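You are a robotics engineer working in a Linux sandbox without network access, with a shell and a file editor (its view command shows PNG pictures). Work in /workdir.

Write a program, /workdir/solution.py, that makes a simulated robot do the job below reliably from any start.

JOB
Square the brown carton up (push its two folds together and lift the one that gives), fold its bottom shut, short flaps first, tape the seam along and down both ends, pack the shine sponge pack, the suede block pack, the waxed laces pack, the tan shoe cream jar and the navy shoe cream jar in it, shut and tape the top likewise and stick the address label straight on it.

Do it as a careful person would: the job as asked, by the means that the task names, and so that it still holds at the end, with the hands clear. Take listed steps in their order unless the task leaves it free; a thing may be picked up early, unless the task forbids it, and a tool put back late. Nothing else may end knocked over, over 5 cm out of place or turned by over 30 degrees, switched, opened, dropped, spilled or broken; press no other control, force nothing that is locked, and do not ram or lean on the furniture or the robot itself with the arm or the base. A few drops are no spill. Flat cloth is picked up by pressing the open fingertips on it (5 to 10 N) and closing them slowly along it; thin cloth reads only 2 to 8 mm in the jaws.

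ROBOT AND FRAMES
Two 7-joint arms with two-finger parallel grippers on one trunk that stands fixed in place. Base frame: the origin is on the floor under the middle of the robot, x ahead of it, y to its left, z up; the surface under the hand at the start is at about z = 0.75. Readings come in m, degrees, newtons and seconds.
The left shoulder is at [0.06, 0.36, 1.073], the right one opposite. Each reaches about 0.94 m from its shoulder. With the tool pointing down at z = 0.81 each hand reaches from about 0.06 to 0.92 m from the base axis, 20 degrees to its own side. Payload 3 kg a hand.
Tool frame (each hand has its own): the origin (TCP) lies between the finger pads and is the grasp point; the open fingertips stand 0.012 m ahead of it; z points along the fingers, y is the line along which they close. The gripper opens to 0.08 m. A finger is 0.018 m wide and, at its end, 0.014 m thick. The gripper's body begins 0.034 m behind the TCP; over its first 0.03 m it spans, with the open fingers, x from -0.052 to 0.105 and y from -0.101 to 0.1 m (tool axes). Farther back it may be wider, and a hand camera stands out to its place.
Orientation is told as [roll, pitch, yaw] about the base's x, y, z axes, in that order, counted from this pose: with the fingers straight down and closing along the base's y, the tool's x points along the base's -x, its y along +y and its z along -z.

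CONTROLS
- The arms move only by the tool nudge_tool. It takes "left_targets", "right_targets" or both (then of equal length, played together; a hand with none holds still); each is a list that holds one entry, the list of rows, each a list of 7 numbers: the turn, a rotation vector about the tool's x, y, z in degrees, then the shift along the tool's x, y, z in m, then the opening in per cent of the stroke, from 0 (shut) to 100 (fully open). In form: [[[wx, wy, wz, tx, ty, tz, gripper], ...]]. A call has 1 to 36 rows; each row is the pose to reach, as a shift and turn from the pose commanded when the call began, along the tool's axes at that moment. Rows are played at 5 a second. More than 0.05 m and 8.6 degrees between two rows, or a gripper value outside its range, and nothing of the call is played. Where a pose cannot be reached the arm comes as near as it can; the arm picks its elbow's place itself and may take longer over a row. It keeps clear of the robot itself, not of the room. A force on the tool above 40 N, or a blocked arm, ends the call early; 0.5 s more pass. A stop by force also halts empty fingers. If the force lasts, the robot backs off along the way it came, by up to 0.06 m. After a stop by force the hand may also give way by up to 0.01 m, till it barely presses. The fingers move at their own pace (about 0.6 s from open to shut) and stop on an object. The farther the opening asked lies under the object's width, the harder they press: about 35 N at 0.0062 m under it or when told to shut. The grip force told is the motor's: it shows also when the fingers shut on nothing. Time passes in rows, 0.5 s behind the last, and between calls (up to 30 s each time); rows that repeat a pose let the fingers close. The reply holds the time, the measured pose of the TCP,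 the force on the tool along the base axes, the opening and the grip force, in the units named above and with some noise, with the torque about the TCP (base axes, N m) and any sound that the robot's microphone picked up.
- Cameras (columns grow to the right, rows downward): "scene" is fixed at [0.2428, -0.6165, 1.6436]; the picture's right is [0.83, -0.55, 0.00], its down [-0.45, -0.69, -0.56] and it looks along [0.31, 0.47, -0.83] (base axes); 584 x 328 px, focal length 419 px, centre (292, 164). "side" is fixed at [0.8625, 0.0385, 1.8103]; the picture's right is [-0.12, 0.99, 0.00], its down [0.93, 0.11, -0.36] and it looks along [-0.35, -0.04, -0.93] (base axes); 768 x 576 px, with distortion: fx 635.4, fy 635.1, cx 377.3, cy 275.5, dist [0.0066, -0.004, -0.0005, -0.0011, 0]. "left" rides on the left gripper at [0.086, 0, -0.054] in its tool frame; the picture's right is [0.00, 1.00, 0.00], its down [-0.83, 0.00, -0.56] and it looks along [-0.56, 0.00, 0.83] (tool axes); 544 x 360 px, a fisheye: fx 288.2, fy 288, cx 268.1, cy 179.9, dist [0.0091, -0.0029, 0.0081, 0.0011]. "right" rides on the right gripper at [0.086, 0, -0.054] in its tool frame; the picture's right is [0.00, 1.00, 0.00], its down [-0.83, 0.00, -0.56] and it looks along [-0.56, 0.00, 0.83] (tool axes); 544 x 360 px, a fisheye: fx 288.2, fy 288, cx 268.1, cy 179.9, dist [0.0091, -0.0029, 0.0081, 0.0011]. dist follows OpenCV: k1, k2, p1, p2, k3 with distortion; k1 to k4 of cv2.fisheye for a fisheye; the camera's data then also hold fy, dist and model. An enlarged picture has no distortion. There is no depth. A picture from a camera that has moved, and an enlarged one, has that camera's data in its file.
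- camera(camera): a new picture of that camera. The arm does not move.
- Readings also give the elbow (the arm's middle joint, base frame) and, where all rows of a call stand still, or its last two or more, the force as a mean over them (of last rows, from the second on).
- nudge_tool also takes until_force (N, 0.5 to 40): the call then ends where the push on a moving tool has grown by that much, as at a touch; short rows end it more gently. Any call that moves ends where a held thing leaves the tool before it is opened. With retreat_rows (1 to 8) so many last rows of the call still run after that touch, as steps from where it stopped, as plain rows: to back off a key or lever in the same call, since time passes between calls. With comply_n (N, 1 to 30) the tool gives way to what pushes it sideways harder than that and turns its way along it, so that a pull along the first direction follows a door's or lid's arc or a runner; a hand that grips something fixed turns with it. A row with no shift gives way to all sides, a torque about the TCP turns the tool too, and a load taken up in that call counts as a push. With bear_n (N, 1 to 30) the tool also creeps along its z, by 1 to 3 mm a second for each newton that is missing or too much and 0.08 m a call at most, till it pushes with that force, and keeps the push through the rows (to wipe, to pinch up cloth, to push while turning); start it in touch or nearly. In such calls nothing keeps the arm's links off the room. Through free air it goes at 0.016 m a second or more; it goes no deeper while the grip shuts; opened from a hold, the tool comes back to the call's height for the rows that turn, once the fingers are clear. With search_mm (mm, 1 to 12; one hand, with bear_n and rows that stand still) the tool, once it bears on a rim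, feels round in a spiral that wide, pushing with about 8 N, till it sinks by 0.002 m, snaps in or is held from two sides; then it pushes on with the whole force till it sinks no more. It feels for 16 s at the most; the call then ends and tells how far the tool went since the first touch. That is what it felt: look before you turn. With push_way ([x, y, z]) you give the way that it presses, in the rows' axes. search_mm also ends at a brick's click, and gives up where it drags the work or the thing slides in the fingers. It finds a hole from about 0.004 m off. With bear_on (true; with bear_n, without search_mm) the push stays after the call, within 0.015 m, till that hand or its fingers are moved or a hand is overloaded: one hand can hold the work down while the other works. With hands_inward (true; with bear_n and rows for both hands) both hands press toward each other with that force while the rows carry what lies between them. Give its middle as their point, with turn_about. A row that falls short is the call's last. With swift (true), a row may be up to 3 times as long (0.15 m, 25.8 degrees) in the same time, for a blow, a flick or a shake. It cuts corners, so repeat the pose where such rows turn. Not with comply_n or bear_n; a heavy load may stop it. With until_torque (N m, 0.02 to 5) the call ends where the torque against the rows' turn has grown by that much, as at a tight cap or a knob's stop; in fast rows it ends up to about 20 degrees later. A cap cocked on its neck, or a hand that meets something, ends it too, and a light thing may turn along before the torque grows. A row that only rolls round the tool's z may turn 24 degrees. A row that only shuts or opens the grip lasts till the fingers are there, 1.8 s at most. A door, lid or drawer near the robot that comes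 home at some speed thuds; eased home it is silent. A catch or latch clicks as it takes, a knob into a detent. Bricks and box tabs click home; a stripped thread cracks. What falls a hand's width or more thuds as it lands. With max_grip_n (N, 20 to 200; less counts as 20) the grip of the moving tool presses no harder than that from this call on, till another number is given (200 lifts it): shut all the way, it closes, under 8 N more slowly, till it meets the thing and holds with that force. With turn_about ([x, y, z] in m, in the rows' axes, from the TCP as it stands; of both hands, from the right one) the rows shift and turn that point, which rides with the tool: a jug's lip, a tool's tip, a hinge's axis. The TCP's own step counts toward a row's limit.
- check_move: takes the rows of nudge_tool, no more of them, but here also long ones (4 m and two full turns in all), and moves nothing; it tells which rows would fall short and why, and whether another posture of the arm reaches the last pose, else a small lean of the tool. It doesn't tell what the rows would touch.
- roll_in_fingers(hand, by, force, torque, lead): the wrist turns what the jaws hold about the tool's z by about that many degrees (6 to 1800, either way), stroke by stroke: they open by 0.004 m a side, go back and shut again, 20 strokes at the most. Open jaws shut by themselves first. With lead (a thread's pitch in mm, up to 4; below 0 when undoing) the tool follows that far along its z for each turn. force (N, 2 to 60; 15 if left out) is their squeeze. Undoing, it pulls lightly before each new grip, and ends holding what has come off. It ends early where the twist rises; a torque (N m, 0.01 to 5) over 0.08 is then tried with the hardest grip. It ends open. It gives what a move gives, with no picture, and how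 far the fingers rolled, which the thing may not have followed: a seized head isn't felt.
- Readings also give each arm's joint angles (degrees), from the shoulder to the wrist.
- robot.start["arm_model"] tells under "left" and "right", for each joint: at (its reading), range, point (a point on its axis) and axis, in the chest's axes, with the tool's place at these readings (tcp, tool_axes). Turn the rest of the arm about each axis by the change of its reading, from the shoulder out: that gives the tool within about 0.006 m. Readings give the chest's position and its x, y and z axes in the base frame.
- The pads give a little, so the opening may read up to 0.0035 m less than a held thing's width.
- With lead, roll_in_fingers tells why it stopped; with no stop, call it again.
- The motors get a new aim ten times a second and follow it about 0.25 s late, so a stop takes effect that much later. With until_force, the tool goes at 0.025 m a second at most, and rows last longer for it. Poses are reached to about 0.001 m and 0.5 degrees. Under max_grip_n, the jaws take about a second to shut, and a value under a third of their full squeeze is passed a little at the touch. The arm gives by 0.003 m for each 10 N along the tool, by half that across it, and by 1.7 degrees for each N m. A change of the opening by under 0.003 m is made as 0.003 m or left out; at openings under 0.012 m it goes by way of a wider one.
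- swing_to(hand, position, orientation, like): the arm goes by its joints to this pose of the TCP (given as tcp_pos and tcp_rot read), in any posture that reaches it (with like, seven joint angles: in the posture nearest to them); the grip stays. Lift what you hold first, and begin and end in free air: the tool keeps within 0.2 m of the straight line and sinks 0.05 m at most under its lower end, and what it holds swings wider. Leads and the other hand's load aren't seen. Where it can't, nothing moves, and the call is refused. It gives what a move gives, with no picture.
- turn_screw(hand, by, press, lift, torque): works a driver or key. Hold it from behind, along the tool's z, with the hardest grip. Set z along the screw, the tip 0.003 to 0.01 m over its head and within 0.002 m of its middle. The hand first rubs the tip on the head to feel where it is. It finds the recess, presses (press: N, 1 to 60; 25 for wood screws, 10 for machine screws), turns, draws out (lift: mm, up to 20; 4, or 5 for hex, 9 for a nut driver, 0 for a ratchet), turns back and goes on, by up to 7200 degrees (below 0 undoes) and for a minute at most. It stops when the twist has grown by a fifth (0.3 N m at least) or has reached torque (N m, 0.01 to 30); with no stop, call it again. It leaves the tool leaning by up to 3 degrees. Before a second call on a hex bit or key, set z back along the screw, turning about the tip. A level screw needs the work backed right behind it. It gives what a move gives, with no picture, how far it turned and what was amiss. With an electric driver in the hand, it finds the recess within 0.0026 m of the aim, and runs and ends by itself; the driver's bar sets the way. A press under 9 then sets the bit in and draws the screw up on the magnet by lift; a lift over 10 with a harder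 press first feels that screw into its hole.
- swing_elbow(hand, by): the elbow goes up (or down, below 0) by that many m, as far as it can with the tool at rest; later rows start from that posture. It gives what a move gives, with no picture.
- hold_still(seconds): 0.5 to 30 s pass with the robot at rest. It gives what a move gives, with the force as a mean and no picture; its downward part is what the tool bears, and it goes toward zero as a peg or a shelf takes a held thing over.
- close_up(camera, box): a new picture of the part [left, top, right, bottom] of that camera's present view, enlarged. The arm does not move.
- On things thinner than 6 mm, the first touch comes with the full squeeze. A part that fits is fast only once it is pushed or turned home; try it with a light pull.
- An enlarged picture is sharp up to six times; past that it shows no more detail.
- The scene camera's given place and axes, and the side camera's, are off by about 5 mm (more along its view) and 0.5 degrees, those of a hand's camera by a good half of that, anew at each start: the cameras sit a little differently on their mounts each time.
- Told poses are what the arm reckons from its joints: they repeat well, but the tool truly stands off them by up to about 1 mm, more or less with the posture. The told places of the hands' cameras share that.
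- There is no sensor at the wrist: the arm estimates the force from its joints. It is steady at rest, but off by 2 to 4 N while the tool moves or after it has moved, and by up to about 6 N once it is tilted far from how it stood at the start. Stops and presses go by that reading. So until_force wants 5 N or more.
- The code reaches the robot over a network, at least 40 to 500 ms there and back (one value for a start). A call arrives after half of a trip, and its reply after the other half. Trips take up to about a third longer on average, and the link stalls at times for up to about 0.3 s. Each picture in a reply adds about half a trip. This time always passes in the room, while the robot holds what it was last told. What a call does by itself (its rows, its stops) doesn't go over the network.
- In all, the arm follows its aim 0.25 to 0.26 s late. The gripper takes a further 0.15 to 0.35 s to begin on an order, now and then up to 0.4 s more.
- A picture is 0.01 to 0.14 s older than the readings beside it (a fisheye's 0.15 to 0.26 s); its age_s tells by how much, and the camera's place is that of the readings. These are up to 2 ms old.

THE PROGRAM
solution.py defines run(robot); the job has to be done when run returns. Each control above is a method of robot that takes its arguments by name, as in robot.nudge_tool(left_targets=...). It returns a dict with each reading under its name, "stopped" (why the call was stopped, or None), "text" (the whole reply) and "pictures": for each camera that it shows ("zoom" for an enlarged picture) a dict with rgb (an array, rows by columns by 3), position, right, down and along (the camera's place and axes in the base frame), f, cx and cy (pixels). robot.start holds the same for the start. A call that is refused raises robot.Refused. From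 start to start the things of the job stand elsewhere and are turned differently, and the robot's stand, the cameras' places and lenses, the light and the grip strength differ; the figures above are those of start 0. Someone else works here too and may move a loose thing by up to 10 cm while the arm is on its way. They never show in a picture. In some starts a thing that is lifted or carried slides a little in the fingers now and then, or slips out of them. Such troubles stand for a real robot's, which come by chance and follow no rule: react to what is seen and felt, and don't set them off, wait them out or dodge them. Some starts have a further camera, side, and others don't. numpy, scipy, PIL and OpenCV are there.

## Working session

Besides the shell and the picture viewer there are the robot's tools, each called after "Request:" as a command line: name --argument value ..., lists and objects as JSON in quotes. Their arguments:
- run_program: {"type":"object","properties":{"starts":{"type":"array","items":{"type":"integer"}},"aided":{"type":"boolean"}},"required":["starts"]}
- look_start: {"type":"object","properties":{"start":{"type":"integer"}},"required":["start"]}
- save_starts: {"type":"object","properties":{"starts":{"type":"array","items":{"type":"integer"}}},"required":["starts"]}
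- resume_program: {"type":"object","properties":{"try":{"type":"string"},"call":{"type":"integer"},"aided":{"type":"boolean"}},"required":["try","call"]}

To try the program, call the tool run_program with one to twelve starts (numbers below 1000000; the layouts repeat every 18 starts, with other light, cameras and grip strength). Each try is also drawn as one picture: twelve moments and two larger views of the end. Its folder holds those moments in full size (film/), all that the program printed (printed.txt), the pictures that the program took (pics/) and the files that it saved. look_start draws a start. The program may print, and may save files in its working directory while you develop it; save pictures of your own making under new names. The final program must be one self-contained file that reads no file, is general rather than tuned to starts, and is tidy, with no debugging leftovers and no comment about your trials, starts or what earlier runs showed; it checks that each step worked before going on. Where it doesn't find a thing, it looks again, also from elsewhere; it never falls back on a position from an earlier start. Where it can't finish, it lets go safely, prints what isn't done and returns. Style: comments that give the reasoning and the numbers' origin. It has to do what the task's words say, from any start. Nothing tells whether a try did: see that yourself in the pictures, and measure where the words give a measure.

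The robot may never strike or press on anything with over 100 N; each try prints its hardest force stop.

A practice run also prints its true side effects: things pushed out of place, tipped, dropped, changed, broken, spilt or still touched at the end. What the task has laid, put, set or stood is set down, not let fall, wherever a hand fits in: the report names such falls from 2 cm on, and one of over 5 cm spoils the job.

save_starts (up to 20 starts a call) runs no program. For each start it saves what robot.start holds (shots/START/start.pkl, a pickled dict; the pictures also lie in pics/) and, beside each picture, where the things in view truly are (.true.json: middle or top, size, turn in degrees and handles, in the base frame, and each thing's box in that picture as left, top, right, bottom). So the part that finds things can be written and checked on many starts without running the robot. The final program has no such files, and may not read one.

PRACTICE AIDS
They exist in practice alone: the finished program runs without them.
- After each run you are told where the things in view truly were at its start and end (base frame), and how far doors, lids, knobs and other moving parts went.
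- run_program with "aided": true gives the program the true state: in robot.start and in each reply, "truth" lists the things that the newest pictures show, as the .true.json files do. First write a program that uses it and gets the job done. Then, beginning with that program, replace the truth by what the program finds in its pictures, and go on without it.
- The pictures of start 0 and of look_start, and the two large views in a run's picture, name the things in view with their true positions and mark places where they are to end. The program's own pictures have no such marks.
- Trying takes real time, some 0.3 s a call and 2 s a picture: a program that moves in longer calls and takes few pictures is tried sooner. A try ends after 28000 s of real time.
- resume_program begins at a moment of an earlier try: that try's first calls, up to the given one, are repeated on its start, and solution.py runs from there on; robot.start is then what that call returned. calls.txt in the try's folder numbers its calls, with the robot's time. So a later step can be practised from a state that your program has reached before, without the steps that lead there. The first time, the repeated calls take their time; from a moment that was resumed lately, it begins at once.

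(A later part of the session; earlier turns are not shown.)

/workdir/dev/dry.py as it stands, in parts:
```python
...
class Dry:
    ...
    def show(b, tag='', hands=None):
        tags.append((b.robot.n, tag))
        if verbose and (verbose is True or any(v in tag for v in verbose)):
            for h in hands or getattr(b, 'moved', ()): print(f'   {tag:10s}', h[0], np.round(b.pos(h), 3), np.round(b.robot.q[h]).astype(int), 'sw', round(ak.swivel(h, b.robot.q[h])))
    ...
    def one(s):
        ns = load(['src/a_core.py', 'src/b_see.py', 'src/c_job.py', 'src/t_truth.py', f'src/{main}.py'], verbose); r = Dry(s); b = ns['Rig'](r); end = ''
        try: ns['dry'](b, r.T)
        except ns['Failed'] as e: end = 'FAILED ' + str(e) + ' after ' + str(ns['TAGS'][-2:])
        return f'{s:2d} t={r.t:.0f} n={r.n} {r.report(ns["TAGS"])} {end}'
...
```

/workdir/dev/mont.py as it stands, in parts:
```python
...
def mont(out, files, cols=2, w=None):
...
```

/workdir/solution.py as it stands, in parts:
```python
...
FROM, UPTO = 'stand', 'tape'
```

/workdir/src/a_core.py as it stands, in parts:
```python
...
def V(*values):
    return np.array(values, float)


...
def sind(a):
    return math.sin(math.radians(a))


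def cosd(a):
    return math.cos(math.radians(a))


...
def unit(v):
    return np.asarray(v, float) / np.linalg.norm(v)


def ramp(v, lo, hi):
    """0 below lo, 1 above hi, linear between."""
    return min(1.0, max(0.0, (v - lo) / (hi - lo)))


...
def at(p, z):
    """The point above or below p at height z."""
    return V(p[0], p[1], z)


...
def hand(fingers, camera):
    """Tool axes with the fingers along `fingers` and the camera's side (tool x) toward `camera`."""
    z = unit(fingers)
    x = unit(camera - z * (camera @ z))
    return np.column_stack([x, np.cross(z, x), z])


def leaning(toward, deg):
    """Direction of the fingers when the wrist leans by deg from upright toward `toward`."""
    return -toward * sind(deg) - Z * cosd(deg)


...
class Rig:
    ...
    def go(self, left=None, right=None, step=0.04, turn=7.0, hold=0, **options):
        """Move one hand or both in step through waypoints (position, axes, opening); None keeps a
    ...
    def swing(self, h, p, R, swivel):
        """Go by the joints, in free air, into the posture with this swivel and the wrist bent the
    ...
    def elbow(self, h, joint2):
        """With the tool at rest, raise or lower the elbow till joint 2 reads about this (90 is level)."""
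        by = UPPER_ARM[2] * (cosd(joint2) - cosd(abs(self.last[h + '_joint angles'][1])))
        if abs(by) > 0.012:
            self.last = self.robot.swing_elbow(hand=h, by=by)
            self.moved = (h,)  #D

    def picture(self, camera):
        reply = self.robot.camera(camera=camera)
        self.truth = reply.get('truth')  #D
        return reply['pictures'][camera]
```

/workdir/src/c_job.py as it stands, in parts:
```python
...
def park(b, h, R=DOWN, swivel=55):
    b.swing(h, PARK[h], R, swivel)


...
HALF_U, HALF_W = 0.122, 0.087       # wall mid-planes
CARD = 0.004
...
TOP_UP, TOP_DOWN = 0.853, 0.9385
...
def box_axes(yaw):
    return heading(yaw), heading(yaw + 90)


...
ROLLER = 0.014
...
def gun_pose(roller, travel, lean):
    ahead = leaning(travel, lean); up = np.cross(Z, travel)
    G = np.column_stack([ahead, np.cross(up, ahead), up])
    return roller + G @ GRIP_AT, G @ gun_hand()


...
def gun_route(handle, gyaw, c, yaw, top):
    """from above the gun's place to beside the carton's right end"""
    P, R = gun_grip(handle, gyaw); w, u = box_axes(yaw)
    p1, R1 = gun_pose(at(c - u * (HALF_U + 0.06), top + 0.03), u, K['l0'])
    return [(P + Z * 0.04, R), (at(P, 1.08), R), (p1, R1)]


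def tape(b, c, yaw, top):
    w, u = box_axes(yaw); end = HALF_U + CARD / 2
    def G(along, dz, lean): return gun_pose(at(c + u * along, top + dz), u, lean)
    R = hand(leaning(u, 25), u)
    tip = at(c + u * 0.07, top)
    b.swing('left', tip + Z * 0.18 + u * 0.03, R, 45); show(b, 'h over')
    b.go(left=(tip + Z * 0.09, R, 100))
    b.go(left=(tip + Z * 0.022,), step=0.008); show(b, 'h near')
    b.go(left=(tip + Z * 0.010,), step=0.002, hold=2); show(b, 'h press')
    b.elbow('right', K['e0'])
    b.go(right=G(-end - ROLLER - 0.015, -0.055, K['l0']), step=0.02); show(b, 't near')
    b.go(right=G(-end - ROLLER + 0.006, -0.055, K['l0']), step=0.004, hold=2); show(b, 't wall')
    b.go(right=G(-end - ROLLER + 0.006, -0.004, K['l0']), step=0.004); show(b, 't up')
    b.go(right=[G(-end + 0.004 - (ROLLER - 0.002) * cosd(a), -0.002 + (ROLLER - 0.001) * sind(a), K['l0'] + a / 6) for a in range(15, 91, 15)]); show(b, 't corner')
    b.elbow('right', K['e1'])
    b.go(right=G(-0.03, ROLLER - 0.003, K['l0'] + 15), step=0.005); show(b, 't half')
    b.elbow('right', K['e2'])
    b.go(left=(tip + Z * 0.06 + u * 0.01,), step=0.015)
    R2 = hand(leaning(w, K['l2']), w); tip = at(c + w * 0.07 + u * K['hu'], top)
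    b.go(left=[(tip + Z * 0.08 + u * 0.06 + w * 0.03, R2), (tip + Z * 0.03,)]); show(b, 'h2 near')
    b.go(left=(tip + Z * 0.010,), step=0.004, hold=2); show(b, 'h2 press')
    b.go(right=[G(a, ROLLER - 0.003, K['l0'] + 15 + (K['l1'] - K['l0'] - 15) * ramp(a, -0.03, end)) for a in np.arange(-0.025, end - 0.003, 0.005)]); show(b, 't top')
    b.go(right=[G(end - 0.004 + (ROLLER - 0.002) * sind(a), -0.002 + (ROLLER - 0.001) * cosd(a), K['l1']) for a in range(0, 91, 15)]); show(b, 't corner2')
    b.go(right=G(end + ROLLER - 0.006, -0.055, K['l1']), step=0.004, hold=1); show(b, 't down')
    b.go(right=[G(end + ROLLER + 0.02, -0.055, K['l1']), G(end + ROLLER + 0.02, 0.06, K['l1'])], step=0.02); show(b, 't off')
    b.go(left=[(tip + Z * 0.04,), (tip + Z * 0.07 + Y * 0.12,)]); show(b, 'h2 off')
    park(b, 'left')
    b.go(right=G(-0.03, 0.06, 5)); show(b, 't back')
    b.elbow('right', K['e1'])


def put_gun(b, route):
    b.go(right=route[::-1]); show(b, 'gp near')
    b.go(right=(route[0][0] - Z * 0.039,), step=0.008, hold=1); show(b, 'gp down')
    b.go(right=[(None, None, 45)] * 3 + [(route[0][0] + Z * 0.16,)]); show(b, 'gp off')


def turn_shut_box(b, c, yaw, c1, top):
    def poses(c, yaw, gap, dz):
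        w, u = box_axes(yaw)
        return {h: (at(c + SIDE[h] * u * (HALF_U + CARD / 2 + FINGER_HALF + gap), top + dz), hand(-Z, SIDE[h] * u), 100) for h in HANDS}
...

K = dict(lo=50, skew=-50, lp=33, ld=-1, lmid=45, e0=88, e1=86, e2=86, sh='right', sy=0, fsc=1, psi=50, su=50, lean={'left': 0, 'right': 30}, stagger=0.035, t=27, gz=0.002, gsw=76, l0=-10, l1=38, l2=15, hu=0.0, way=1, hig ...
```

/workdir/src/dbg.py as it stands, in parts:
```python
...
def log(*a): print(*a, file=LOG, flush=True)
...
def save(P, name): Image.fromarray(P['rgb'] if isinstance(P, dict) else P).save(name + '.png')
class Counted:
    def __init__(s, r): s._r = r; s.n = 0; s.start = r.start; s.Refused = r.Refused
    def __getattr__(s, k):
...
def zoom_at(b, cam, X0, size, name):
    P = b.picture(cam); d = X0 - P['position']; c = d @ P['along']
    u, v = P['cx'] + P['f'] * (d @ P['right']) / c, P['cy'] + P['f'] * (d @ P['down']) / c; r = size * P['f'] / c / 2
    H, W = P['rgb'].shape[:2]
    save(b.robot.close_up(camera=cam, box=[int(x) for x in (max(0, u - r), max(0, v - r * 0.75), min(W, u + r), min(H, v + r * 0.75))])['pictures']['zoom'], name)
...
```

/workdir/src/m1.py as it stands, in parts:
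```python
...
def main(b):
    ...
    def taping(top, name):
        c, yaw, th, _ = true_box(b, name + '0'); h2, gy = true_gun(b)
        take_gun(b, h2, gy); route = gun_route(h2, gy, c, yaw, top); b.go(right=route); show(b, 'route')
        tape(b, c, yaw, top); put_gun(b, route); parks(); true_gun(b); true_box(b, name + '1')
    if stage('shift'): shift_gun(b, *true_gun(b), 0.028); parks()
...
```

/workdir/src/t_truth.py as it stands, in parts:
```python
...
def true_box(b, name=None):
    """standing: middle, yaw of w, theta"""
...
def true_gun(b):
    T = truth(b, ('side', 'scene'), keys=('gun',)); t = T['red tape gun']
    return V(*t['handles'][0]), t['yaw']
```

View /workdir/tmp/a.png

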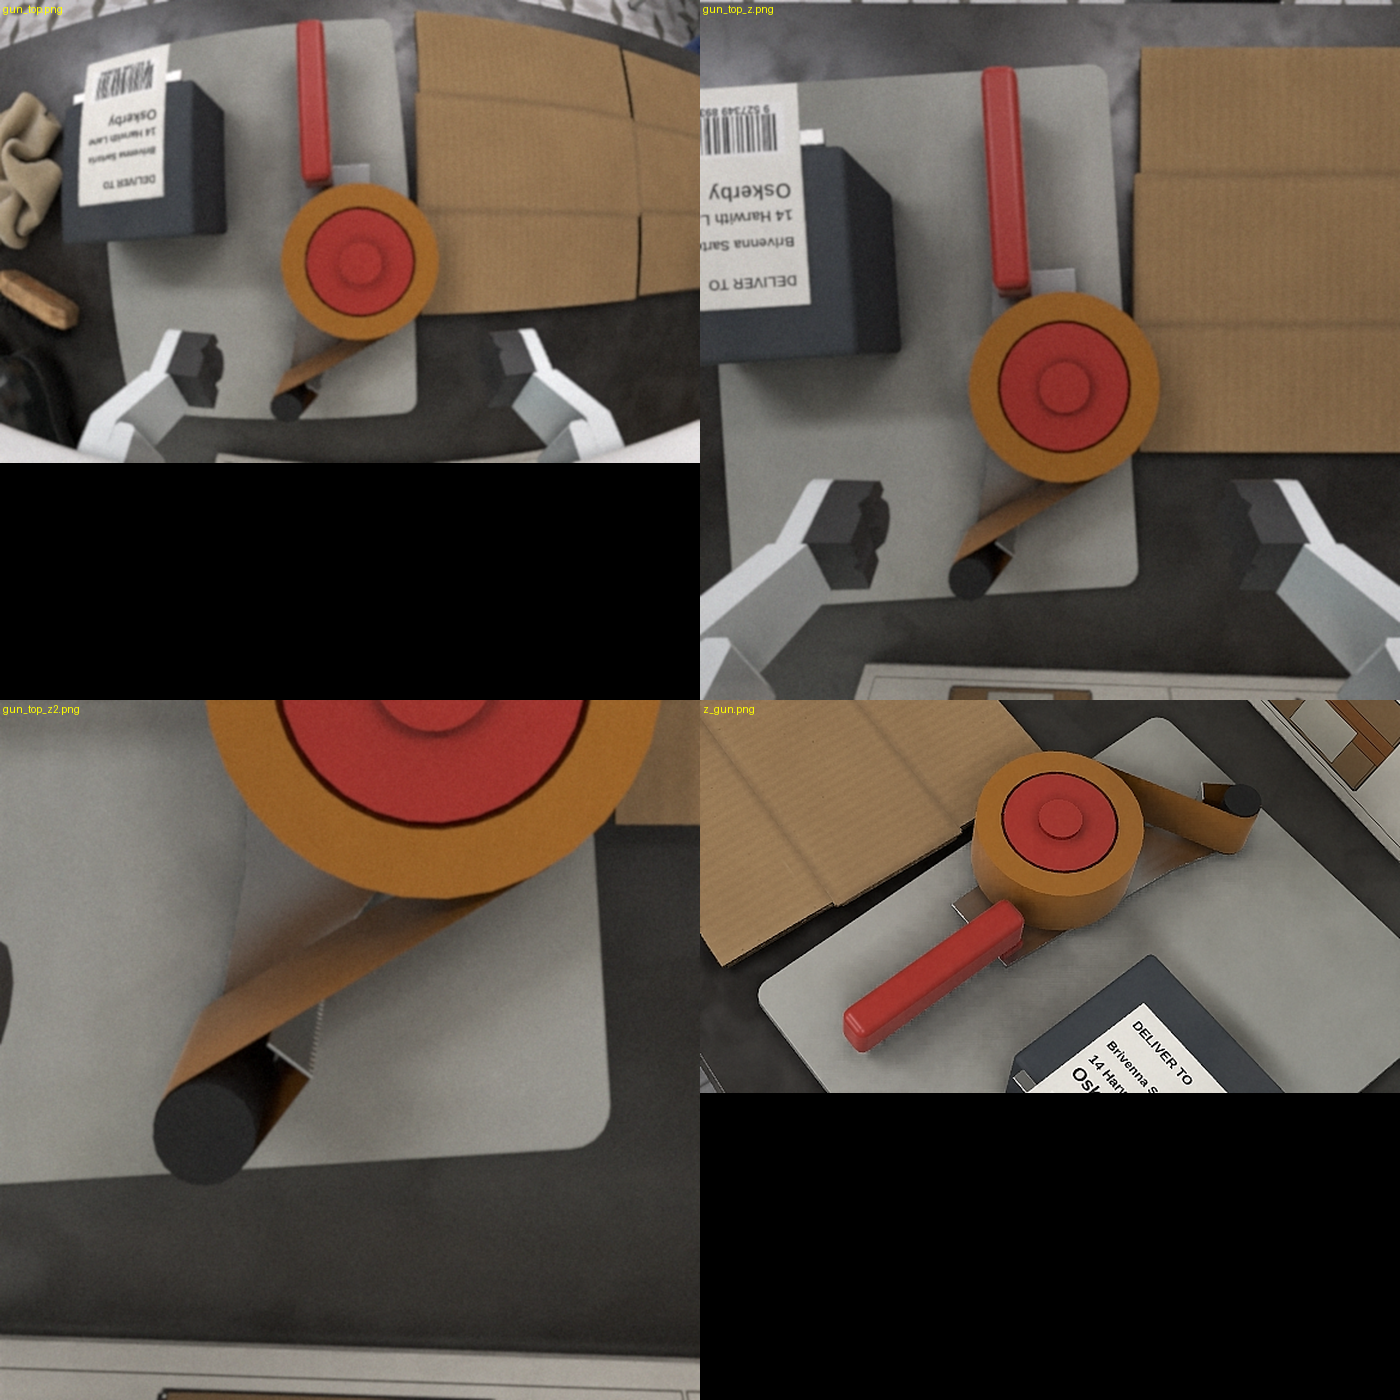

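```bash
cd /workdir; python3 - <<'E'
s=open('src/c_job.py').read()
i=s.index('def tape(b'); j=s.index('def put_gun')
new='''def tape(b, c, yaw, top):
    w, u = box_axes(yaw); end = HALF_U + CARD / 2; ROUND = 0.003
    def G(along, dz, lean): return gun_pose(at(c + u * along, top + dz), u, lean)
    def on(along, dz, a, lean, press=K['press']):
        """Roller pressed on the carton where the surface faces a degrees from up toward the travel."""
        n, d = u * sind(a) + Z * cosd(a), u * cosd(a) - Z * sind(a)
        F = press * (n - 0.25 * d); p, R = gun_pose(at(c + u * along, top + dz) + n * (ROLLER + ROUND), u, lean)
        soft = unit(np.cross(w, at(c + u * along, top + dz) + n * ROLLER - p))
        return p - 0.0003 * F - 0.001 * soft * (soft @ F), R
    e = end - ROUND; l0, l1 = K['l0'], K['l1']
    R = hand(leaning(u, 25), u)
    tip = at(c + u * 0.07, top)
    b.swing('left', tip + Z * 0.18 + u * 0.03, R, 45); show(b, 'h over')
    b.go(left=(tip + Z * 0.09, R, 100))
    b.go(left=(tip + Z * 0.022,), step=0.008); show(b, 'h near')
    b.go(left=(tip + Z * 0.008,), step=0.002, hold=2); show(b, 'h press')
    b.elbow('right', K['e0'])
    b.go(right=G(-end - ROLLER - 0.015, -0.06, l0), step=0.02); show(b, 't near')
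    b.go(right=on(-e, -0.06, -90, l0), step=0.004, hold=2); show(b, 't wall')
    b.go(right=on(-e, -ROUND, -90, l0), step=0.004); show(b, 't up')
    b.go(right=[on(-e, -ROUND, a, l0 + (a + 90) / 6) for a in range(-80, 1, 10)]); show(b, 't corner')
    b.elbow('right', K['e1'])
    b.go(right=on(-0.03, -ROUND, 0, l0 + 15), step=0.005); show(b, 't half')
    b.elbow('right', K['e2'])
    b.go(left=(tip + Z * 0.06 + u * 0.01,), step=0.015)
    R2 = hand(leaning(w, K['l2']), w); tip = at(c + w * 0.07 + u * K['hu'], top)
    b.go(left=[(tip + Z * 0.08 + u * 0.06 + w * 0.03, R2), (tip + Z * 0.03,)]); show(b, 'h2 near')
    b.go(left=(tip + Z * 0.007,), step=0.004, hold=2); show(b, 'h2 press')
    b.go(right=[on(a, -ROUND, 0, l0 + 15 + (l1 - l0 - 15) * ramp(a, -0.03, end)) for a in np.linspace(-0.025, e, 30)]); show(b, 't top')
    for aa in ((10, 20, 30), (40, 50, 60), (70, 80, 90)):
        b.go(right=[on(e, -ROUND, a, l1, K['press'] * (1 - K['ease'] * ramp(a, 10, 50))) for a in aa]); show(b, f't corner {aa[-1]}')
    b.go(right=on(e, -0.012, 90, l1), step=0.003); show(b, 't wall2')
    b.go(right=on(e, -0.06, 90, l1), step=0.004, hold=1); show(b, 't down')
    b.go(right=[G(end + ROLLER + 0.02, -0.06, l1), G(end + ROLLER + 0.02, 0.06, l1)], step=0.02); show(b, 't off')
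    b.go(left=[(tip + Z * 0.04,), (tip + Z * 0.07 + Y * 0.12,)]); show(b, 'h2 off')
    park(b, 'left')
    b.go(right=G(-0.03, 0.06, 5)); show(b, 't back')
    b.elbow('right', K['e1'])


def look(b, h, target, toward, down, far, swivel=50):
    """Aim the hand's camera at target from far away, looking along the heading toward, down degrees off the vertical."""
    view = toward * sind(down) - Z * cosd(down)
    R = hand(toward * sind(down - 34) - Z * cosd(down - 34), -toward)
    b.swing(h, target - view * far - R @ V(0.086, 0, -0.054), R, swivel)
    return b.picture(h)


'''
s=s[:i]+new+s[j:]
s=s.replace("K = dict(","K = dict(press=7, ease=0.6, ")
open('src/c_job.py','w').write(s)
s=open('src/m1.py').read()
s=s.replace("true_gun(b); true_box(b, name + '1')","""true_gun(b); c, yaw, _, _ = true_box(b, name + '1'); w, u = box_axes(yaw)
        zoom_at(b, 'side', at(c - u * 0.1, top - 0.02), 0.25, name + '2')
        save(look(b, 'left', at(c + u * 0.124, top - 0.03), -u, 50, 0.25), name + '3'); park(b, 'left')""")
open('src/m1.py','w').write(s)
s=open('src/dbg.py').read()
s=s.replace("s.n = 0;","s.n = CALL0;")
open('src/dbg.py','w').write(s)
E
cat > dev/b.sh <<'E'
#!/bin/bash
# usage: b.sh main [from [upto [call0]]]
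cd /workdir; cat src/a_core.py src/b_see.py src/c_job.py src/dbg.py src/t_truth.py src/$1.py > solution.py 2>/dev/null; echo "FROM, UPTO, CALL0 = '${2:-open}', '${3:-label}', ${4:-0}" >> solution.py; python3 -m py_compile solution.py && echo built $@
E
cat > dev/logs.sh <<'E'
#!/bin/bash
# usage: logs.sh nruns [pic...]  : tails of the last n runs' logs, montage of the named pictures
cd /workdir; n=$1; shift; F=""
for R in $(ls -d runs/* | sort -V | tail -$n); do echo "== $R"; awk '/^    [lr] \[/{sub(/^ +/,""); printf " | %s", $0; next} {printf "\n%s", $0}' $R/log.txt | grep -E "${G:-.}" | sed -E "${Q:-s/ q \[[^]]*\] sw -?[0-9]+//g}; s/ t=[0-9.]+ //" | cut -c1-${W:-220} | tail -${N:-60}; for p in "$@"; do for q in $R/$p.png; do [ -f $q ] && F="$F $q"; done; done; done
echo; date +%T; [ -n "$F" ] && python3 dev/mont.py tmp/a.png ${C:-3} ${PW:-480} $F
E
grep -n "CALL0\|def load\|exec" dev/dry.py | head; dev/b.sh m1 tape flip 95
```

```text
129:def load(files, verbose):
131:    for f in files: exec(compile(open(f).read(), f, 'exec'), ns)
built m1 tape flip 95
```

Request:
resume_program --try "runs/045_start5" --call 95 --aided true

```text
start 5: the program ran to its end; ended at 460 s after 98 calls; force stops 0; side effects: none; picture: runs/046_start5/film.png
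truly, at the start (base frame, m): brown carton middle [0.538, 0.111, 0.752], turned -91.0 degrees; shine sponge pack middle [0.554, 0.326, 0.777], turned -96.0 degrees; brown carton inside top [0.494, 0.112, 0.838], turned -91.0 degrees; suede block pack middle [0.555, 0.431, 0.772], turned 0.0 degrees; waxed laces pack middle [0.447, 0.289, 0.77], turned -3.0 degrees; tan shoe cream jar middle [0.436, 0.448, 0.779], turned -93.0 degrees; navy shoe cream jar middle [0.431, 0.368, 0.779], turned -93.0 degrees; address label middle [0.506, -0.399, 0.834], turned -88.0 degrees; brown carton back top flap middle [0.628, -0.061, 0.762], turned to 0.0 degrees (shut 90.0, open 0.0); brown carton back wall middle [0.534, -0.059, 0.762], turned to 178.0 degrees (shut 90.0, open 0.0); order board middle [0.499, 0.369, 0.754], turned -93.0 degrees; brown carton front top flap middle [0.632, 0.109, 0.752], turned to 0.0 degrees (shut 90.0, open 0.0); brown carton left top flap middle [0.629, 0.144, 0.759], turned to 0.0 degrees (shut 90.0, open 0.0); red tape gun middle [0.576, -0.24, 0.788], turned 2.0 degrees; brown carton back bottom flap middle [0.441, -0.057, 0.762], turned to 0.0 degrees (shut 90.0, open 0.0); brown carton left wall middle [0.539, 0.146, 0.759], turned to 2.0 degrees (shut 90.0, open 0.0)
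truly, at the end (base frame, m): brown carton middle [0.636, 0.078, 0.802], turned -40.0 degrees; shine sponge pack middle [0.554, 0.327, 0.777], turned -96.0 degrees; brown carton inside top [0.581, 0.011, 0.758], turned -40.0 degrees; suede block pack middle [0.555, 0.432, 0.772], turned 0.0 degrees; waxed laces pack middle [0.447, 0.29, 0.77], turned -3.0 degrees; tan shoe cream jar middle [0.436, 0.449, 0.779], turned -93.0 degrees; navy shoe cream jar middle [0.431, 0.369, 0.779], turned -93.0 degrees; address label middle [0.506, -0.399, 0.834], turned -88.0 degrees; label feeder middle [0.532, -0.399, 0.796], turned -88.0 degrees; order board middle [0.499, 0.37, 0.754], turned -93.0 degrees; tape gun board middle [0.58, -0.325, 0.754], turned -88.0 degrees; canvas white lid middle [0.7, 0.36, 0.764], turned -105.0 degrees; black polish dauber middle [0.712, 0.48, 0.764], turned 10.0 degrees; red tape gun middle [0.576, -0.214, 0.788], turned 1.0 degrees; canvas white tin middle [0.7, 0.36, 0.758], turned -105.0 degrees; brown carton left top flap middle [0.488, 0.089, 0.892], turned to -0.1 degrees (shut 90.0, open 0.0)
truly, parts that move: brown carton back top flap turns from 90 (shut) to 0 (open) degrees: 0 at the start, -64.2 to 1.2 on the way, -35 at the end; brown carton back wall turns from 90 (shut) to 0 (open) degrees: 178 at the start, 45 to 178 on the way, 90.6 at the end; brown carton front top flap turns from 90 (shut) to 0 (open) degrees: 0 at the start, -64.3 to 1.2 on the way, -35.1 at the end; brown carton left top flap turns from 90 (shut) to 0 (open) degrees: 0 at the start, -0.6 to 0.3 on the way, -0.1 at the end; brown carton back bottom flap turns from 90 (shut) to 0 (open) degrees: 0 at the start, -3.3 to 90.3 on the way, 90 at the end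; brown carton left wall turns from 90 (shut) to 0 (open) degrees: 2 at the start, 2 to 135 on the way, 89.4 at the end; brown carton right wall turns from 90 (shut) to 0 (open) degrees: 51.9 at the start, 49.4 to 135 on the way, 89.4 at the end; brown carton right top flap turns from 90 (shut) to 0 (open) degrees: -0 at the start, -0 to 0.1 on the way, 0.1 at the end
```

```bash
cd /workdir; N=150 W=200 C=3 dev/logs.sh 1 tape2 tape3 turned flipped yawed end
```

```text
== runs/046_start5
[99] truth: 
work [0.58       0.01034234 0.        ] mid [0.58       0.03673826 0.        ] handle [ 0.48212564 -0.25974837  0.834     ]
=== tape begins after call 99
[101] truth: C@[0.525,-0.057,0.886] y-39.0 t90; inside@[0.58,0.01,0.931] y-39.0 tNone; back bot=50; left bot=90
   box [0.5798 0.0106 0.    ] 51.0 90 Fz 0.886
[103] truth: tape gun board@[0.58,-0.325,0.754] y-88.0 t0; red tape gun@[0.575,-0.214,0.788] y1.0 t0
[104] g over | r [0.524,-0.233,0.991] [0,27,-179] F [3,-1,0] T [0.2,0.2,0.3] w 0.0359
[107] g shut | r [0.524,-0.233,0.791] [0,27,-179] F [3,1,2] T [0.1,0.4,0.2] w 0.0219
[108] g lift | r [0.523,-0.233,0.831] [0,26,-179] F [1,0,-6] T [-0.2,0.4,0.0] w 0.0219
[109] route | r [0.771,-0.144,1.151] [20,-62,33] F [3,-2,-7] T [0.3,0.3,0.4] w 0.0219
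[110] h over | l [0.502,0.074,1.119] [0,-25,-39] F [2,-2,0] T [0.4,0.1,-0.1] w 0.08
[112] h near | l [0.525,0.054,0.964] [0,-25,-39] F [2,-4,9] T [0.4,0.2,0.2] w 0.0798
[113] h press | l [0.526,0.054,0.953] [0,-26,-39] F [2,-5,17] T [0.5,0.1,0.3] w 0.0789
[115] t near | r [0.748,-0.126,1.061] [21,-61,32] F [4,-2,-5] T [0.3,0.6,0.5] w 0.0219
[116] t wall | r [0.731,-0.113,1.065] [18,-62,35] F [9,-5,-5] T [-0.3,-0.3,0.4] w 0.0221
[117] t up | r [0.731,-0.113,1.121] [18,-62,35] F [7,-3,-8] T [-0.2,-0.5,0.1] w 0.0221
[118] t corner | r [0.683,-0.074,1.146] [-12,-63,61] F [6,-3,1] T [-0.0,0.1,0.4] w 0.0221
[120] t half | r [0.611,-0.016,1.146] [-10,-62,60] F [5,-2,2] T [0.2,0.5,0.5] w 0.0219
[123] h2 near | l [0.624,0.065,0.969] [0,-15,-129] F [0,-2,1] T [0.2,0.1,-0.2] w 0.08
[124] h2 press | l [0.624,0.066,0.953] [0,-15,-129] F [-2,0,15] T [0.4,0.1,-0.0] w 0.08
[125] t top | r [0.41,0.146,1.119] [-59,-46,101] F [3,0,-3] T [0.3,0.8,0.4] w 0.0219
[126] t corner 30 | r [0.406,0.15,1.117] [-60,-45,101] F [4,0,-6] T [0.3,0.6,0.4] w 0.0219
[127] t corner 60 | r [0.403,0.153,1.113] [-60,-45,101] F [4,-1,-6] T [0.3,0.4,0.6] w 0.0219
[128] t corner 90 | r [0.402,0.154,1.106] [-60,-45,101] F [5,0,-3] T [0.1,0.7,0.5] w 0.0219
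[129] t wall2 | r [0.404,0.152,1.099] [-59,-45,101] F [0,2,-2] T [0.5,1.0,0.2] w 0.0219
[130] t down | r [0.403,0.152,1.051] [-59,-45,101] F [2,2,-2] T [0.5,0.8,0.4] w 0.0219
[131] t off | r [0.384,0.168,1.168] [-60,-45,101] F [3,1,-6] T [0.2,0.3,0.2] w 0.0219
[132] h2 off | l [0.624,0.184,1.009] [0,-15,-129] F [0,-4,0] T [0.5,0.1,-0.3] w 0.08
[134] t back | r [0.614,-0.017,1.191] [-11,-62,61] F [3,0,-7] T [0.4,0.2,0.3] w 0.0219
[136] gp near | r [0.525,-0.232,0.831] [0,27,-179] F [0,1,-5] T [-0.1,0.3,0.0] w 0.0219
[137] gp down | r [0.524,-0.232,0.793] [0,27,-179] F [1,0,-4] T [0.0,0.5,0.1] w 0.0219
[138] gp off | r [0.524,-0.233,0.991] [0,27,-179] F [1,0,0] T [-0.0,0.3,0.0] w 0.0359
[140] park | r [0.55,-0.42,1.13] [0,0,0] F [1,-1,-1] T [0.2,0.1,0.0] w 0.0359
[142] truth: tape gun board@[0.58,-0.325,0.754] y-88.0 t0; red tape gun@[0.576,-0.214,0.788] y1.0 t0
[144] truth: C@[0.525,-0.057,0.886] y-39.0 t90; inside@[0.58,0.01,0.931] y-39.0 tNone; left bot=90
   box [0.5798 0.0106 0.    ] 51.0 90 Fz 0.886
=== flip begins after call 149
[151] truth: C@[0.525,-0.057,0.886] y-39.0 t90; inside@[0.58,0.01,0.931] y-39.0 tNone; left bot=90
   box [0.5798 0.0106 0.    ] 51.0 90 Fz 0.886
[152] y over | l [0.465,0.104,1.068] [0,0,-39] F [0,-2,0] T [0.2,0.2,-0.1] w 0.08
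[153] y over | r [0.695,-0.082,1.069] [0,0,141] F [1,-1,-1] T [0.3,0.0,0.1] w 0.0359
[155] y clamp | l [0.477,0.094,0.916] [0,0,-40] F [-6,1,1] T [0.0,0.0,-0.3] w 0.08 | r [0.685,-0.074,0.917] [0,0,140] F [6,-4,-1] T [0.3,0.0,-0.2] w 0.08
[156] y turned | l [0.58,0.171,0.917] [0,0,-90] F [-1,4,2] T [-0.0,0.2,-0.3] w 0.08 | r [0.581,-0.096,0.916] [0,0,90] F [3,-7,1] T [0.4,0.1,-0.1] w 0.08
[157] y off | l [0.58,0.199,1.058] [0,0,-90] F [0,-1,0] T [0.1,0.1,-0.1] w 0.08 | r [0.581,-0.126,1.058] [0,0,90] F [1,-1,-1] T [0.1,-0.0,-0.1] w 0.08
[159] truth: C@[0.493,0.038,0.886] y-90.0 t90; inside@[0.58,0.038,0.931] y-90.0 tNone; right bot=90; left bot=90; right wall=89; left wall=89; back bot=90; front bot=90; back wall=91; right top=-0
   box [0.58   0.0371 0.    ] 0.0 89.4 Fz 0.886
[160] f over | l [0.58,0.205,1.017] [0,-43,-90] F [1,-7,1] T [0.7,-0.1,-0.1] w 0.08
[161] f over | r [0.581,-0.132,1.017] [0,-43,90] F [2,-1,-1] T [0.3,0.3,0.1] w 0.08
[162] f beside | l [0.58,0.187,0.857] [0,-43,-90] F [1,-7,1] T [0.7,0.1,-0.3] w 0.08 | r [0.581,-0.114,0.857] [0,-43,90] F [3,-2,-1] T [0.3,0.4,0.4] w 0.08
[163] f clamp | l [0.581,0.175,0.857] [0,-43,-90] F [0,0,0] T [0.6,0.1,-0.4] w 0.08 | r [0.581,-0.101,0.857] [0,-43,90] F [3,-7,-2] T [0.3,0.3,0.1] w 0.08
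[164] f lift | l [0.581,0.175,0.897] [0,-43,-90] F [1,0,0] T [0.7,0.1,-0.5] w 0.08 | r [0.581,-0.102,0.896] [0,-43,90] F [2,-8,-5] T [0.5,0.3,0.0] w 0.08
[165] f level | l [0.581,0.175,0.963] [0,-80,-90] F [1,-4,-1] T [0.4,-0.1,-0.5] w 0.08 | r [0.582,-0.1,0.961] [-1,-80,91] F [5,-8,-4] T [0.3,0.3,0.4] w 0.08
[166] f roll 90 | l [0.581,0.173,0.959] [-90,0,0] F [1,-5,1] T [0.1,0.0,-0.4] w 0.08 | r [0.582,-0.099,0.959] [90,0,0] F [4,-9,-4] T [0.0,0.2,0.1] w 0.08
[167] f roll 180 | l [0.581,0.174,0.962] [0,80,91] F [2,-5,0] T [0.5,0.1,-0.4] w 0.08 | r [0.581,-0.1,0.961] [0,80,-90] F [3,-8,-3] T [0.1,0.2,0.2] w 0.08
[168] f low | l [0.581,0.175,0.865] [0,64,90] F [1,-4,1] T [0.8,0.0,-0.0] w 0.08 | r [0.581,-0.102,0.865] [0,64,-90] F [2,-7,-2] T [0.2,0.3,0.1] w 0.08
[169] f down | l [0.581,0.175,0.847] [0,64,90] F [3,-4,7] T [0.7,0.0,-0.3] w 0.08 | r [0.581,-0.101,0.847] [0,64,-90] F [3,-7,6] T [0.3,0.4,0.3] w 0.08
[170] f off | l [0.581,0.255,1.05] [0,30,90] F [1,-5,0] T [0.5,0.0,-0.2] w 0.08 | r [0.581,-0.181,1.05] [0,30,-90] F [1,-1,-2] T [0.4,0.2,0.1] w 0.08
[172] park | r [0.55,-0.42,1.129] [0,0,0] F [1,0,-1] T [-0.0,0.2,-0.1] w 0.08
[174] truth: C@[0.669,0.037,0.802] y-91.0 t90; inside@[0.582,0.038,0.758] y-91.0 tNone; left top=-0
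   box [0.582  0.0385 0.    ] -1.0 90 Fz 0.802
[175] sq over | l [0.584,0.16,1.033] [0,0,-1] F [0,0,0] T [0.0,0.1,-0.2] w 0.08
[176] sq over | r [0.58,-0.083,1.032] [0,0,-1] F [1,-1,0] T [0.3,0.1,-0.0] w 0.08
[179] sq pinch | l [0.585,0.161,0.913] [0,0,-1] F [1,0,2] T [0.2,-0.0,0.2] w 0.003 | r [0.58,-0.083,0.913] [0,0,-1] F [0,-1,0] T [0.2,0.2,0.4] w 0.0032
[180] sq yawed | l [0.487,0.089,0.913] [0,0,50] F [1,0,2] T [0.2,-0.0,0.2] w 0.0032 | r [0.674,-0.068,0.912] [0,0,50] F [-1,-2,0] T [0.0,0.1,0.2] w 0.0032
[181] sq off | l [0.487,0.088,1.014] [0,0,50] F [-1,-1,0] T [0.1,-0.1,-0.1] w 0.0403 | r [0.674,-0.068,1.012] [0,0,50] F [1,0,-1] T [0.0,0.2,-0.0] w 0.0403
[183] truth: C@[0.637,0.077,0.802] y-40.0 t90; inside@[0.581,0.011,0.758] y-40.0 tNone; right top=0; left top=-0; back top=1; front top=1; right wall=89; left wall=89; back wall=91; right bot=90
   box [0.5804 0.0109 0.    ] 50.0 89.4 Fz 0.802
[184] sp over | l [0.668,0.115,1.051] [0,0,-130] F [0,-1,1] T [0.1,0.1,-0.1] w 0.0403
[185] sp over | r [0.493,-0.093,1.051] [0,0,50] F [1,-1,-1] T [0.2,0.1,-0.1] w 0.0403
[186] sp in | l [0.623,0.061,0.919] [0,0,-130] F [-1,-1,1] T [0.1,-0.1,0.1] w 0.08 | r [0.538,-0.039,0.919] [0,0,50] F [1,-2,0] T [0.1,0.1,0.1] w 0.08
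[187] sp out | l [0.663,0.107,0.891] [0,0,-130] F [-5,-4,5] T [0.1,-0.0,0.1] w 0.08 | r [0.498,-0.087,0.891] [0,0,50] F [3,3,7] T [0.3,0.2,-0.1] w 0.08
[189] sp off | l [0.636,0.077,1.04] [0,0,-130] F [0,0,0] T [-0.0,0.2,-0.2] w 0.08 | r [0.526,-0.055,1.04] [0,0,50] F [2,-2,-1] T [0.3,0.1,-0.1] w 0.08
[191] park | r [0.55,-0.421,1.13] [0,0,0] F [1,1,0] T [0.2,0.2,-0.0] w 0.08
=== end after call 191
[193] truth: C@[0.636,0.078,0.802] y-40.0 t90; inside@[0.581,0.011,0.758] y-40.0 tNone; left top=-0

10:21:13
```

View /workdir/tmp/a.png

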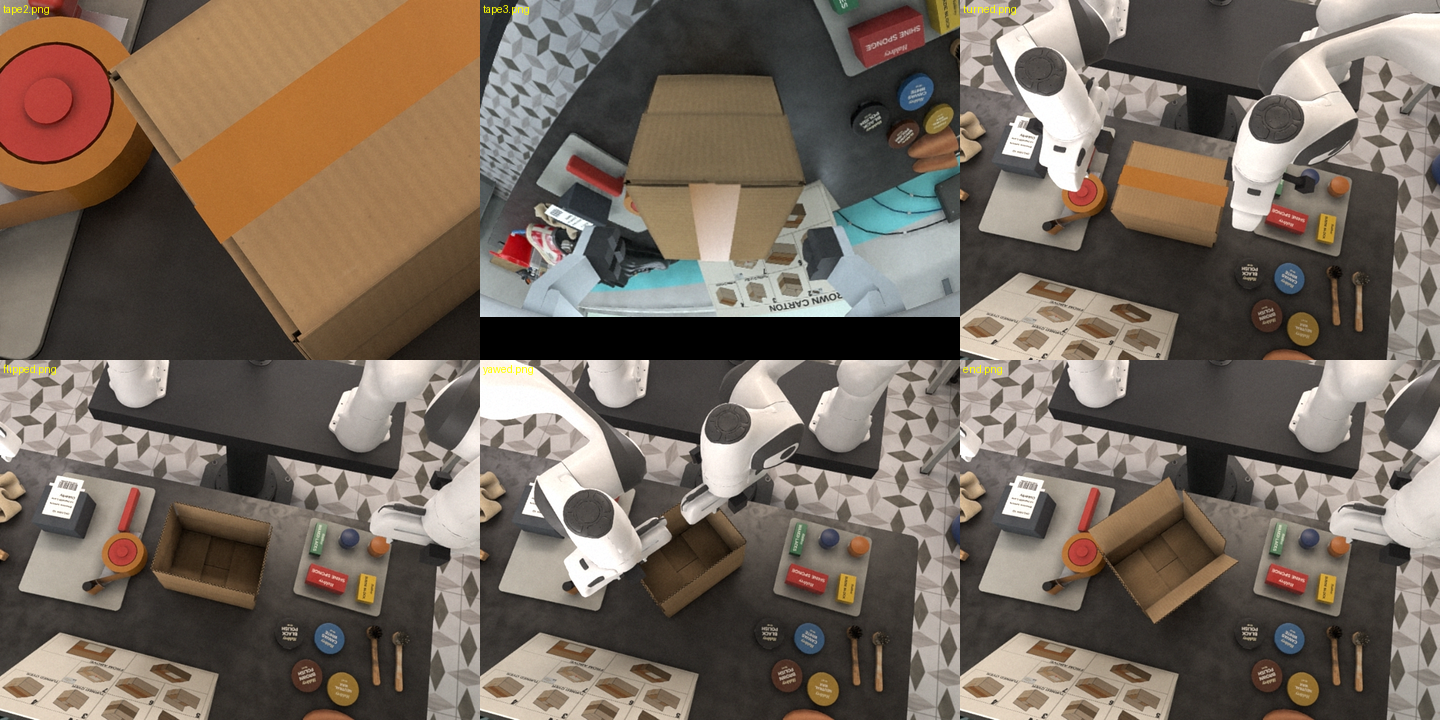

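```bash
cd /workdir; cat > src/m2.py <<'E'
def main(b):
    c, yaw, top = V(0.5798, 0.0106, 0), 51, TOP_DOWN
    w, u = box_axes(yaw); end = HALF_U + CARD / 2; ROUND = 0.003
    b.g['right'] = 0; b.g['left'] = 100; b.p['right'] = b.p['right'] - Z * 0.002
    def G(along, dz, lean): return gun_pose(at(c + u * along, top + dz), u, lean)
    def on(along, dz, a, lean, press=K['press']):
        n, d = u * sind(a) + Z * cosd(a), u * cosd(a) - Z * sind(a)
        F = press * (n - 0.25 * d); p, R = gun_pose(at(c + u * along, top + dz) + n * (ROLLER + ROUND), u, lean)
        soft = unit(np.cross(w, at(c + u * along, top + dz) + n * ROLLER - p))
        return p - 0.0003 * F - 0.001 * soft * (soft @ F), R
    e = end - ROUND; l0, l1 = K['l0'], K['l1']
    b.go(right=[on(a, -ROUND, 0, l0 + 15 + (l1 - l0 - 15) * ramp(a, -0.03, end)) for a in np.linspace(-0.025, e - 0.02, 30)], hold=2); show(b, 't top')
    for a in (-0.01, -0.005, 0): b.go(right=on(e + a, -ROUND, 0, l1), hold=2); show(b, f't top {a}')
    for a in (30, 60, 90):
        b.go(right=on(e, -ROUND, a, l1, 3), step=0.003, hold=2); show(b, f't corner {a}')
    b.go(right=on(e, -0.012, 90, l1, 0), step=0.003, hold=2); show(b, 't wall2 0')
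    for f in (4, 8, 12): b.go(right=on(e, -0.012, 90, l1, f), step=0.003, hold=2); show(b, f't wall2 {f}')
    b.go(right=on(e, -0.06, 90, l1, 12), step=0.004, hold=2); show(b, 't down')
    b.go(right=[G(end + ROLLER + 0.02, -0.06, l1), G(end + ROLLER + 0.02, 0.06, l1)], step=0.02, hold=2); show(b, 't off')
    b.go(left=[(b.p['left'] + Z * 0.04,), (b.p['left'] + Z * 0.07 + Y * 0.12,)]); park(b, 'left')
    b.go(right=G(-0.03, 0.06, 5)); b.elbow('right', 86)
    route = gun_route(V(0.482, -0.233, 0), 1, c, yaw, top); put_gun(b, route); park(b, 'right'); true_box(b, 'tape1')
    save(look(b, 'left', at(c + u * 0.124, top - 0.03), -u, 50, 0.25), 'tape3'); park(b, 'left')
    save(look(b, 'right', at(c - u * 0.124, top - 0.03), u, 45, 0.22), 'tape2')
E
dev/b.sh m2 tape tape 124
```

```text
built m2 tape tape 124
```

Request:
resume_program --try "runs/046_start5" --call 124 --aided true

```text
start 5: the program ran to its end; ended at 324 s after 14 calls; force stops 1, the hardest at 45 N; side effects: gun is still touched; carton back bottom is still touched; picture: runs/047_start5/film.png
truly, at the start (base frame, m): brown carton middle [0.538, 0.111, 0.752], turned -91.0 degrees; shine sponge pack middle [0.554, 0.326, 0.777], turned -96.0 degrees; brown carton inside top [0.494, 0.112, 0.838], turned -91.0 degrees; suede block pack middle [0.555, 0.431, 0.772], turned 0.0 degrees; waxed laces pack middle [0.447, 0.289, 0.77], turned -3.0 degrees; tan shoe cream jar middle [0.436, 0.448, 0.779], turned -93.0 degrees; navy shoe cream jar middle [0.431, 0.368, 0.779], turned -93.0 degrees; address label middle [0.506, -0.399, 0.834], turned -88.0 degrees; brown carton back top flap middle [0.628, -0.061, 0.762], turned to 0.0 degrees (shut 90.0, open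 0.0); brown carton back wall middle [0.534, -0.059, 0.762], turned to 178.0 degrees (shut 90.0, open 0.0); order board middle [0.499, 0.369, 0.754], turned -93.0 degrees; brown carton front top flap middle [0.632, 0.109, 0.752], turned to 0.0 degrees (shut 90.0, open 0.0); brown carton left top flap middle [0.629, 0.144, 0.759], turned to 0.0 degrees (shut 90.0, open 0.0); red tape gun middle [0.576, -0.24, 0.788], turned 2.0 degrees; brown carton back bottom flap middle [0.441, -0.057, 0.762], turned to 0.0 degrees (shut 90.0, open 0.0); brown carton left wall middle [0.539, 0.146, 0.759], turned to 2.0 degrees (shut 90.0, open 0.0)
truly, at the end (base frame, m): brown carton middle [0.526, -0.058, 0.886], turned -39.0 degrees; shine sponge pack middle [0.554, 0.327, 0.777], turned -96.0 degrees; brown carton inside top [0.581, 0.009, 0.931], turned -39.0 degrees; suede block pack middle [0.555, 0.432, 0.772], turned 0.0 degrees; waxed laces pack middle [0.447, 0.29, 0.77], turned -3.0 degrees; tan shoe cream jar middle [0.436, 0.449, 0.779], turned -93.0 degrees; navy shoe cream jar middle [0.431, 0.369, 0.779], turned -93.0 degrees; address label middle [0.506, -0.399, 0.834], turned -88.0 degrees; brown carton back bottom flap middle [0.61, 0.042, 0.937], turned to 90.2 degrees (shut 90.0, open 0.0); red tape gun middle [0.427, 0.135, 1.064], turned -40.0 degrees; brown carton back wall middle [0.637, 0.075, 0.886], turned to 90.6 degrees (shut 90.0, open 0.0); brown carton left bottom flap middle [0.521, 0.058, 0.933], turned to 90.4 degrees (shut 90.0, open 0.0); brown carton right bottom flap middle [0.643, -0.041, 0.933], turned to 90.3 degrees (shut 90.0, open 0.0); brown carton front bottom flap middle [0.553, -0.025, 0.937], turned to 90.2 degrees (shut 90.0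, open 0.0); brown carton left wall middle [0.488, 0.086, 0.886], turned to 89.4 degrees (shut 90.0, open 0.0); brown carton right wall middle [0.676, -0.068, 0.886], turned to 89.4 degrees (shut 90.0, open 0.0)
truly, parts that move: brown carton back top flap turns from 90 (shut) to 0 (open) degrees: 0 at the start, 0 to 0 on the way, 0 at the end; brown carton back wall turns from 90 (shut) to 0 (open) degrees: 178 at the start, 90.6 to 178 on the way, 90.6 at the end; brown carton front top flap turns from 90 (shut) to 0 (open) degrees: 0 at the start, 0 to 1.2 on the way, 1.2 at the end; brown carton left top flap turns from 90 (shut) to 0 (open) degrees: 0 at the start, -0.5 to 0 on the way, -0.5 at the end; brown carton back bottom flap turns from 90 (shut) to 0 (open) degrees: 0 at the start, 0 to 90.3 on the way, 90.2 at the end; brown carton left wall turns from 90 (shut) to 0 (open) degrees: 2 at the start, 2 to 89.4 on the way, 89.4 at the end; brown carton left bottom flap turns from 90 (shut) to 0 (open) degrees: 90.4 at the start, 90.4 to 90.4 on the way, 90.4 at the end; brown carton front bottom flap turns from 90 (shut) to 0 (open) degrees: 47.6 at the start, 47.6 to 90.3 on the way, 90.2 at the end
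ABORT a move did not get through (stopped in row 10 (right hand): the force on the tool passed its limit at 45 N (the readings are from after the stop); the commanded pose is now the measured one)
```

```bash
cd /workdir; N=150 W=200 C=2 dev/logs.sh 1 tape2 tape3
```

```text
== runs/047_start5
[125] t top | r [0.438,0.126,1.126] [-57,-48,100] F [5,-1,2] T [-0.1,-0.1,0.4] w 0.0223
[126] t top -0.01 | r [0.417,0.142,1.118] [-62,-44,103] F [4,0,4] T [-0.2,-0.3,0.5] w 0.0223
[127] t top -0.005 | r [0.414,0.145,1.117] [-62,-43,103] F [6,-2,3] T [-0.3,-0.5,0.5] w 0.0223
[128] t top 0 | r [0.41,0.148,1.117] [-62,-43,103] F [6,-2,3] T [-0.3,-0.5,0.6] w 0.0223
[129] t corner 30 | r [0.407,0.151,1.116] [-60,-44,102] F [3,-2,-5] T [0.3,0.5,0.5] w 0.0221
[130] t corner 60 | r [0.405,0.154,1.111] [-60,-44,102] F [3,1,-5] T [0.2,0.5,0.2] w 0.0221
[131] t corner 90 | r [0.402,0.155,1.106] [-61,-44,102] F [2,1,1] T [0.3,0.3,0.3] w 0.0219
[132] t wall2 0 | r [0.397,0.158,1.101] [-63,-44,104] F [-3,4,15] T [-0.2,-0.3,0.1] w 0.0221
[133] t wall2 4 | r [0.398,0.156,1.103] [-62,-44,104] F [-6,7,16] T [0.0,-0.1,0.0] w 0.0221
[134] t wall2 8 | r [0.4,0.154,1.104] [-62,-45,103] F [-8,8,16] T [0.3,0.1,0.1] w 0.0219
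[135] t wall2 12 | r [0.402,0.152,1.106] [-61,-45,103] F [-10,9,17] T [0.4,0.3,0.1] w 0.0219
[136] BLOCKEDstopped in row 10 (right hand): the force on the tool passed its limit at 45 N (the readin | r [0.4,0.154,1.077] [-63,-44,105] F [4,-2,-5] T [0.2,0.3,0.3] w 0.0219
ABORT Blocked('a move did not get through (stopped in row 10 (right hand): the force on the tool passed its limit at 45 N (the readings are from after the stop); the commanded pose is now the measured
[138] truth: C@[0.526,-0.058,0.886] y-39.0 t90; inside@[0.581,0.009,0.931] y-39.0 tNone; back bot=90; back wall=91; left bot=90; right bot=90; front bot=90; left wall=89; right wall=89

10:26:23
```

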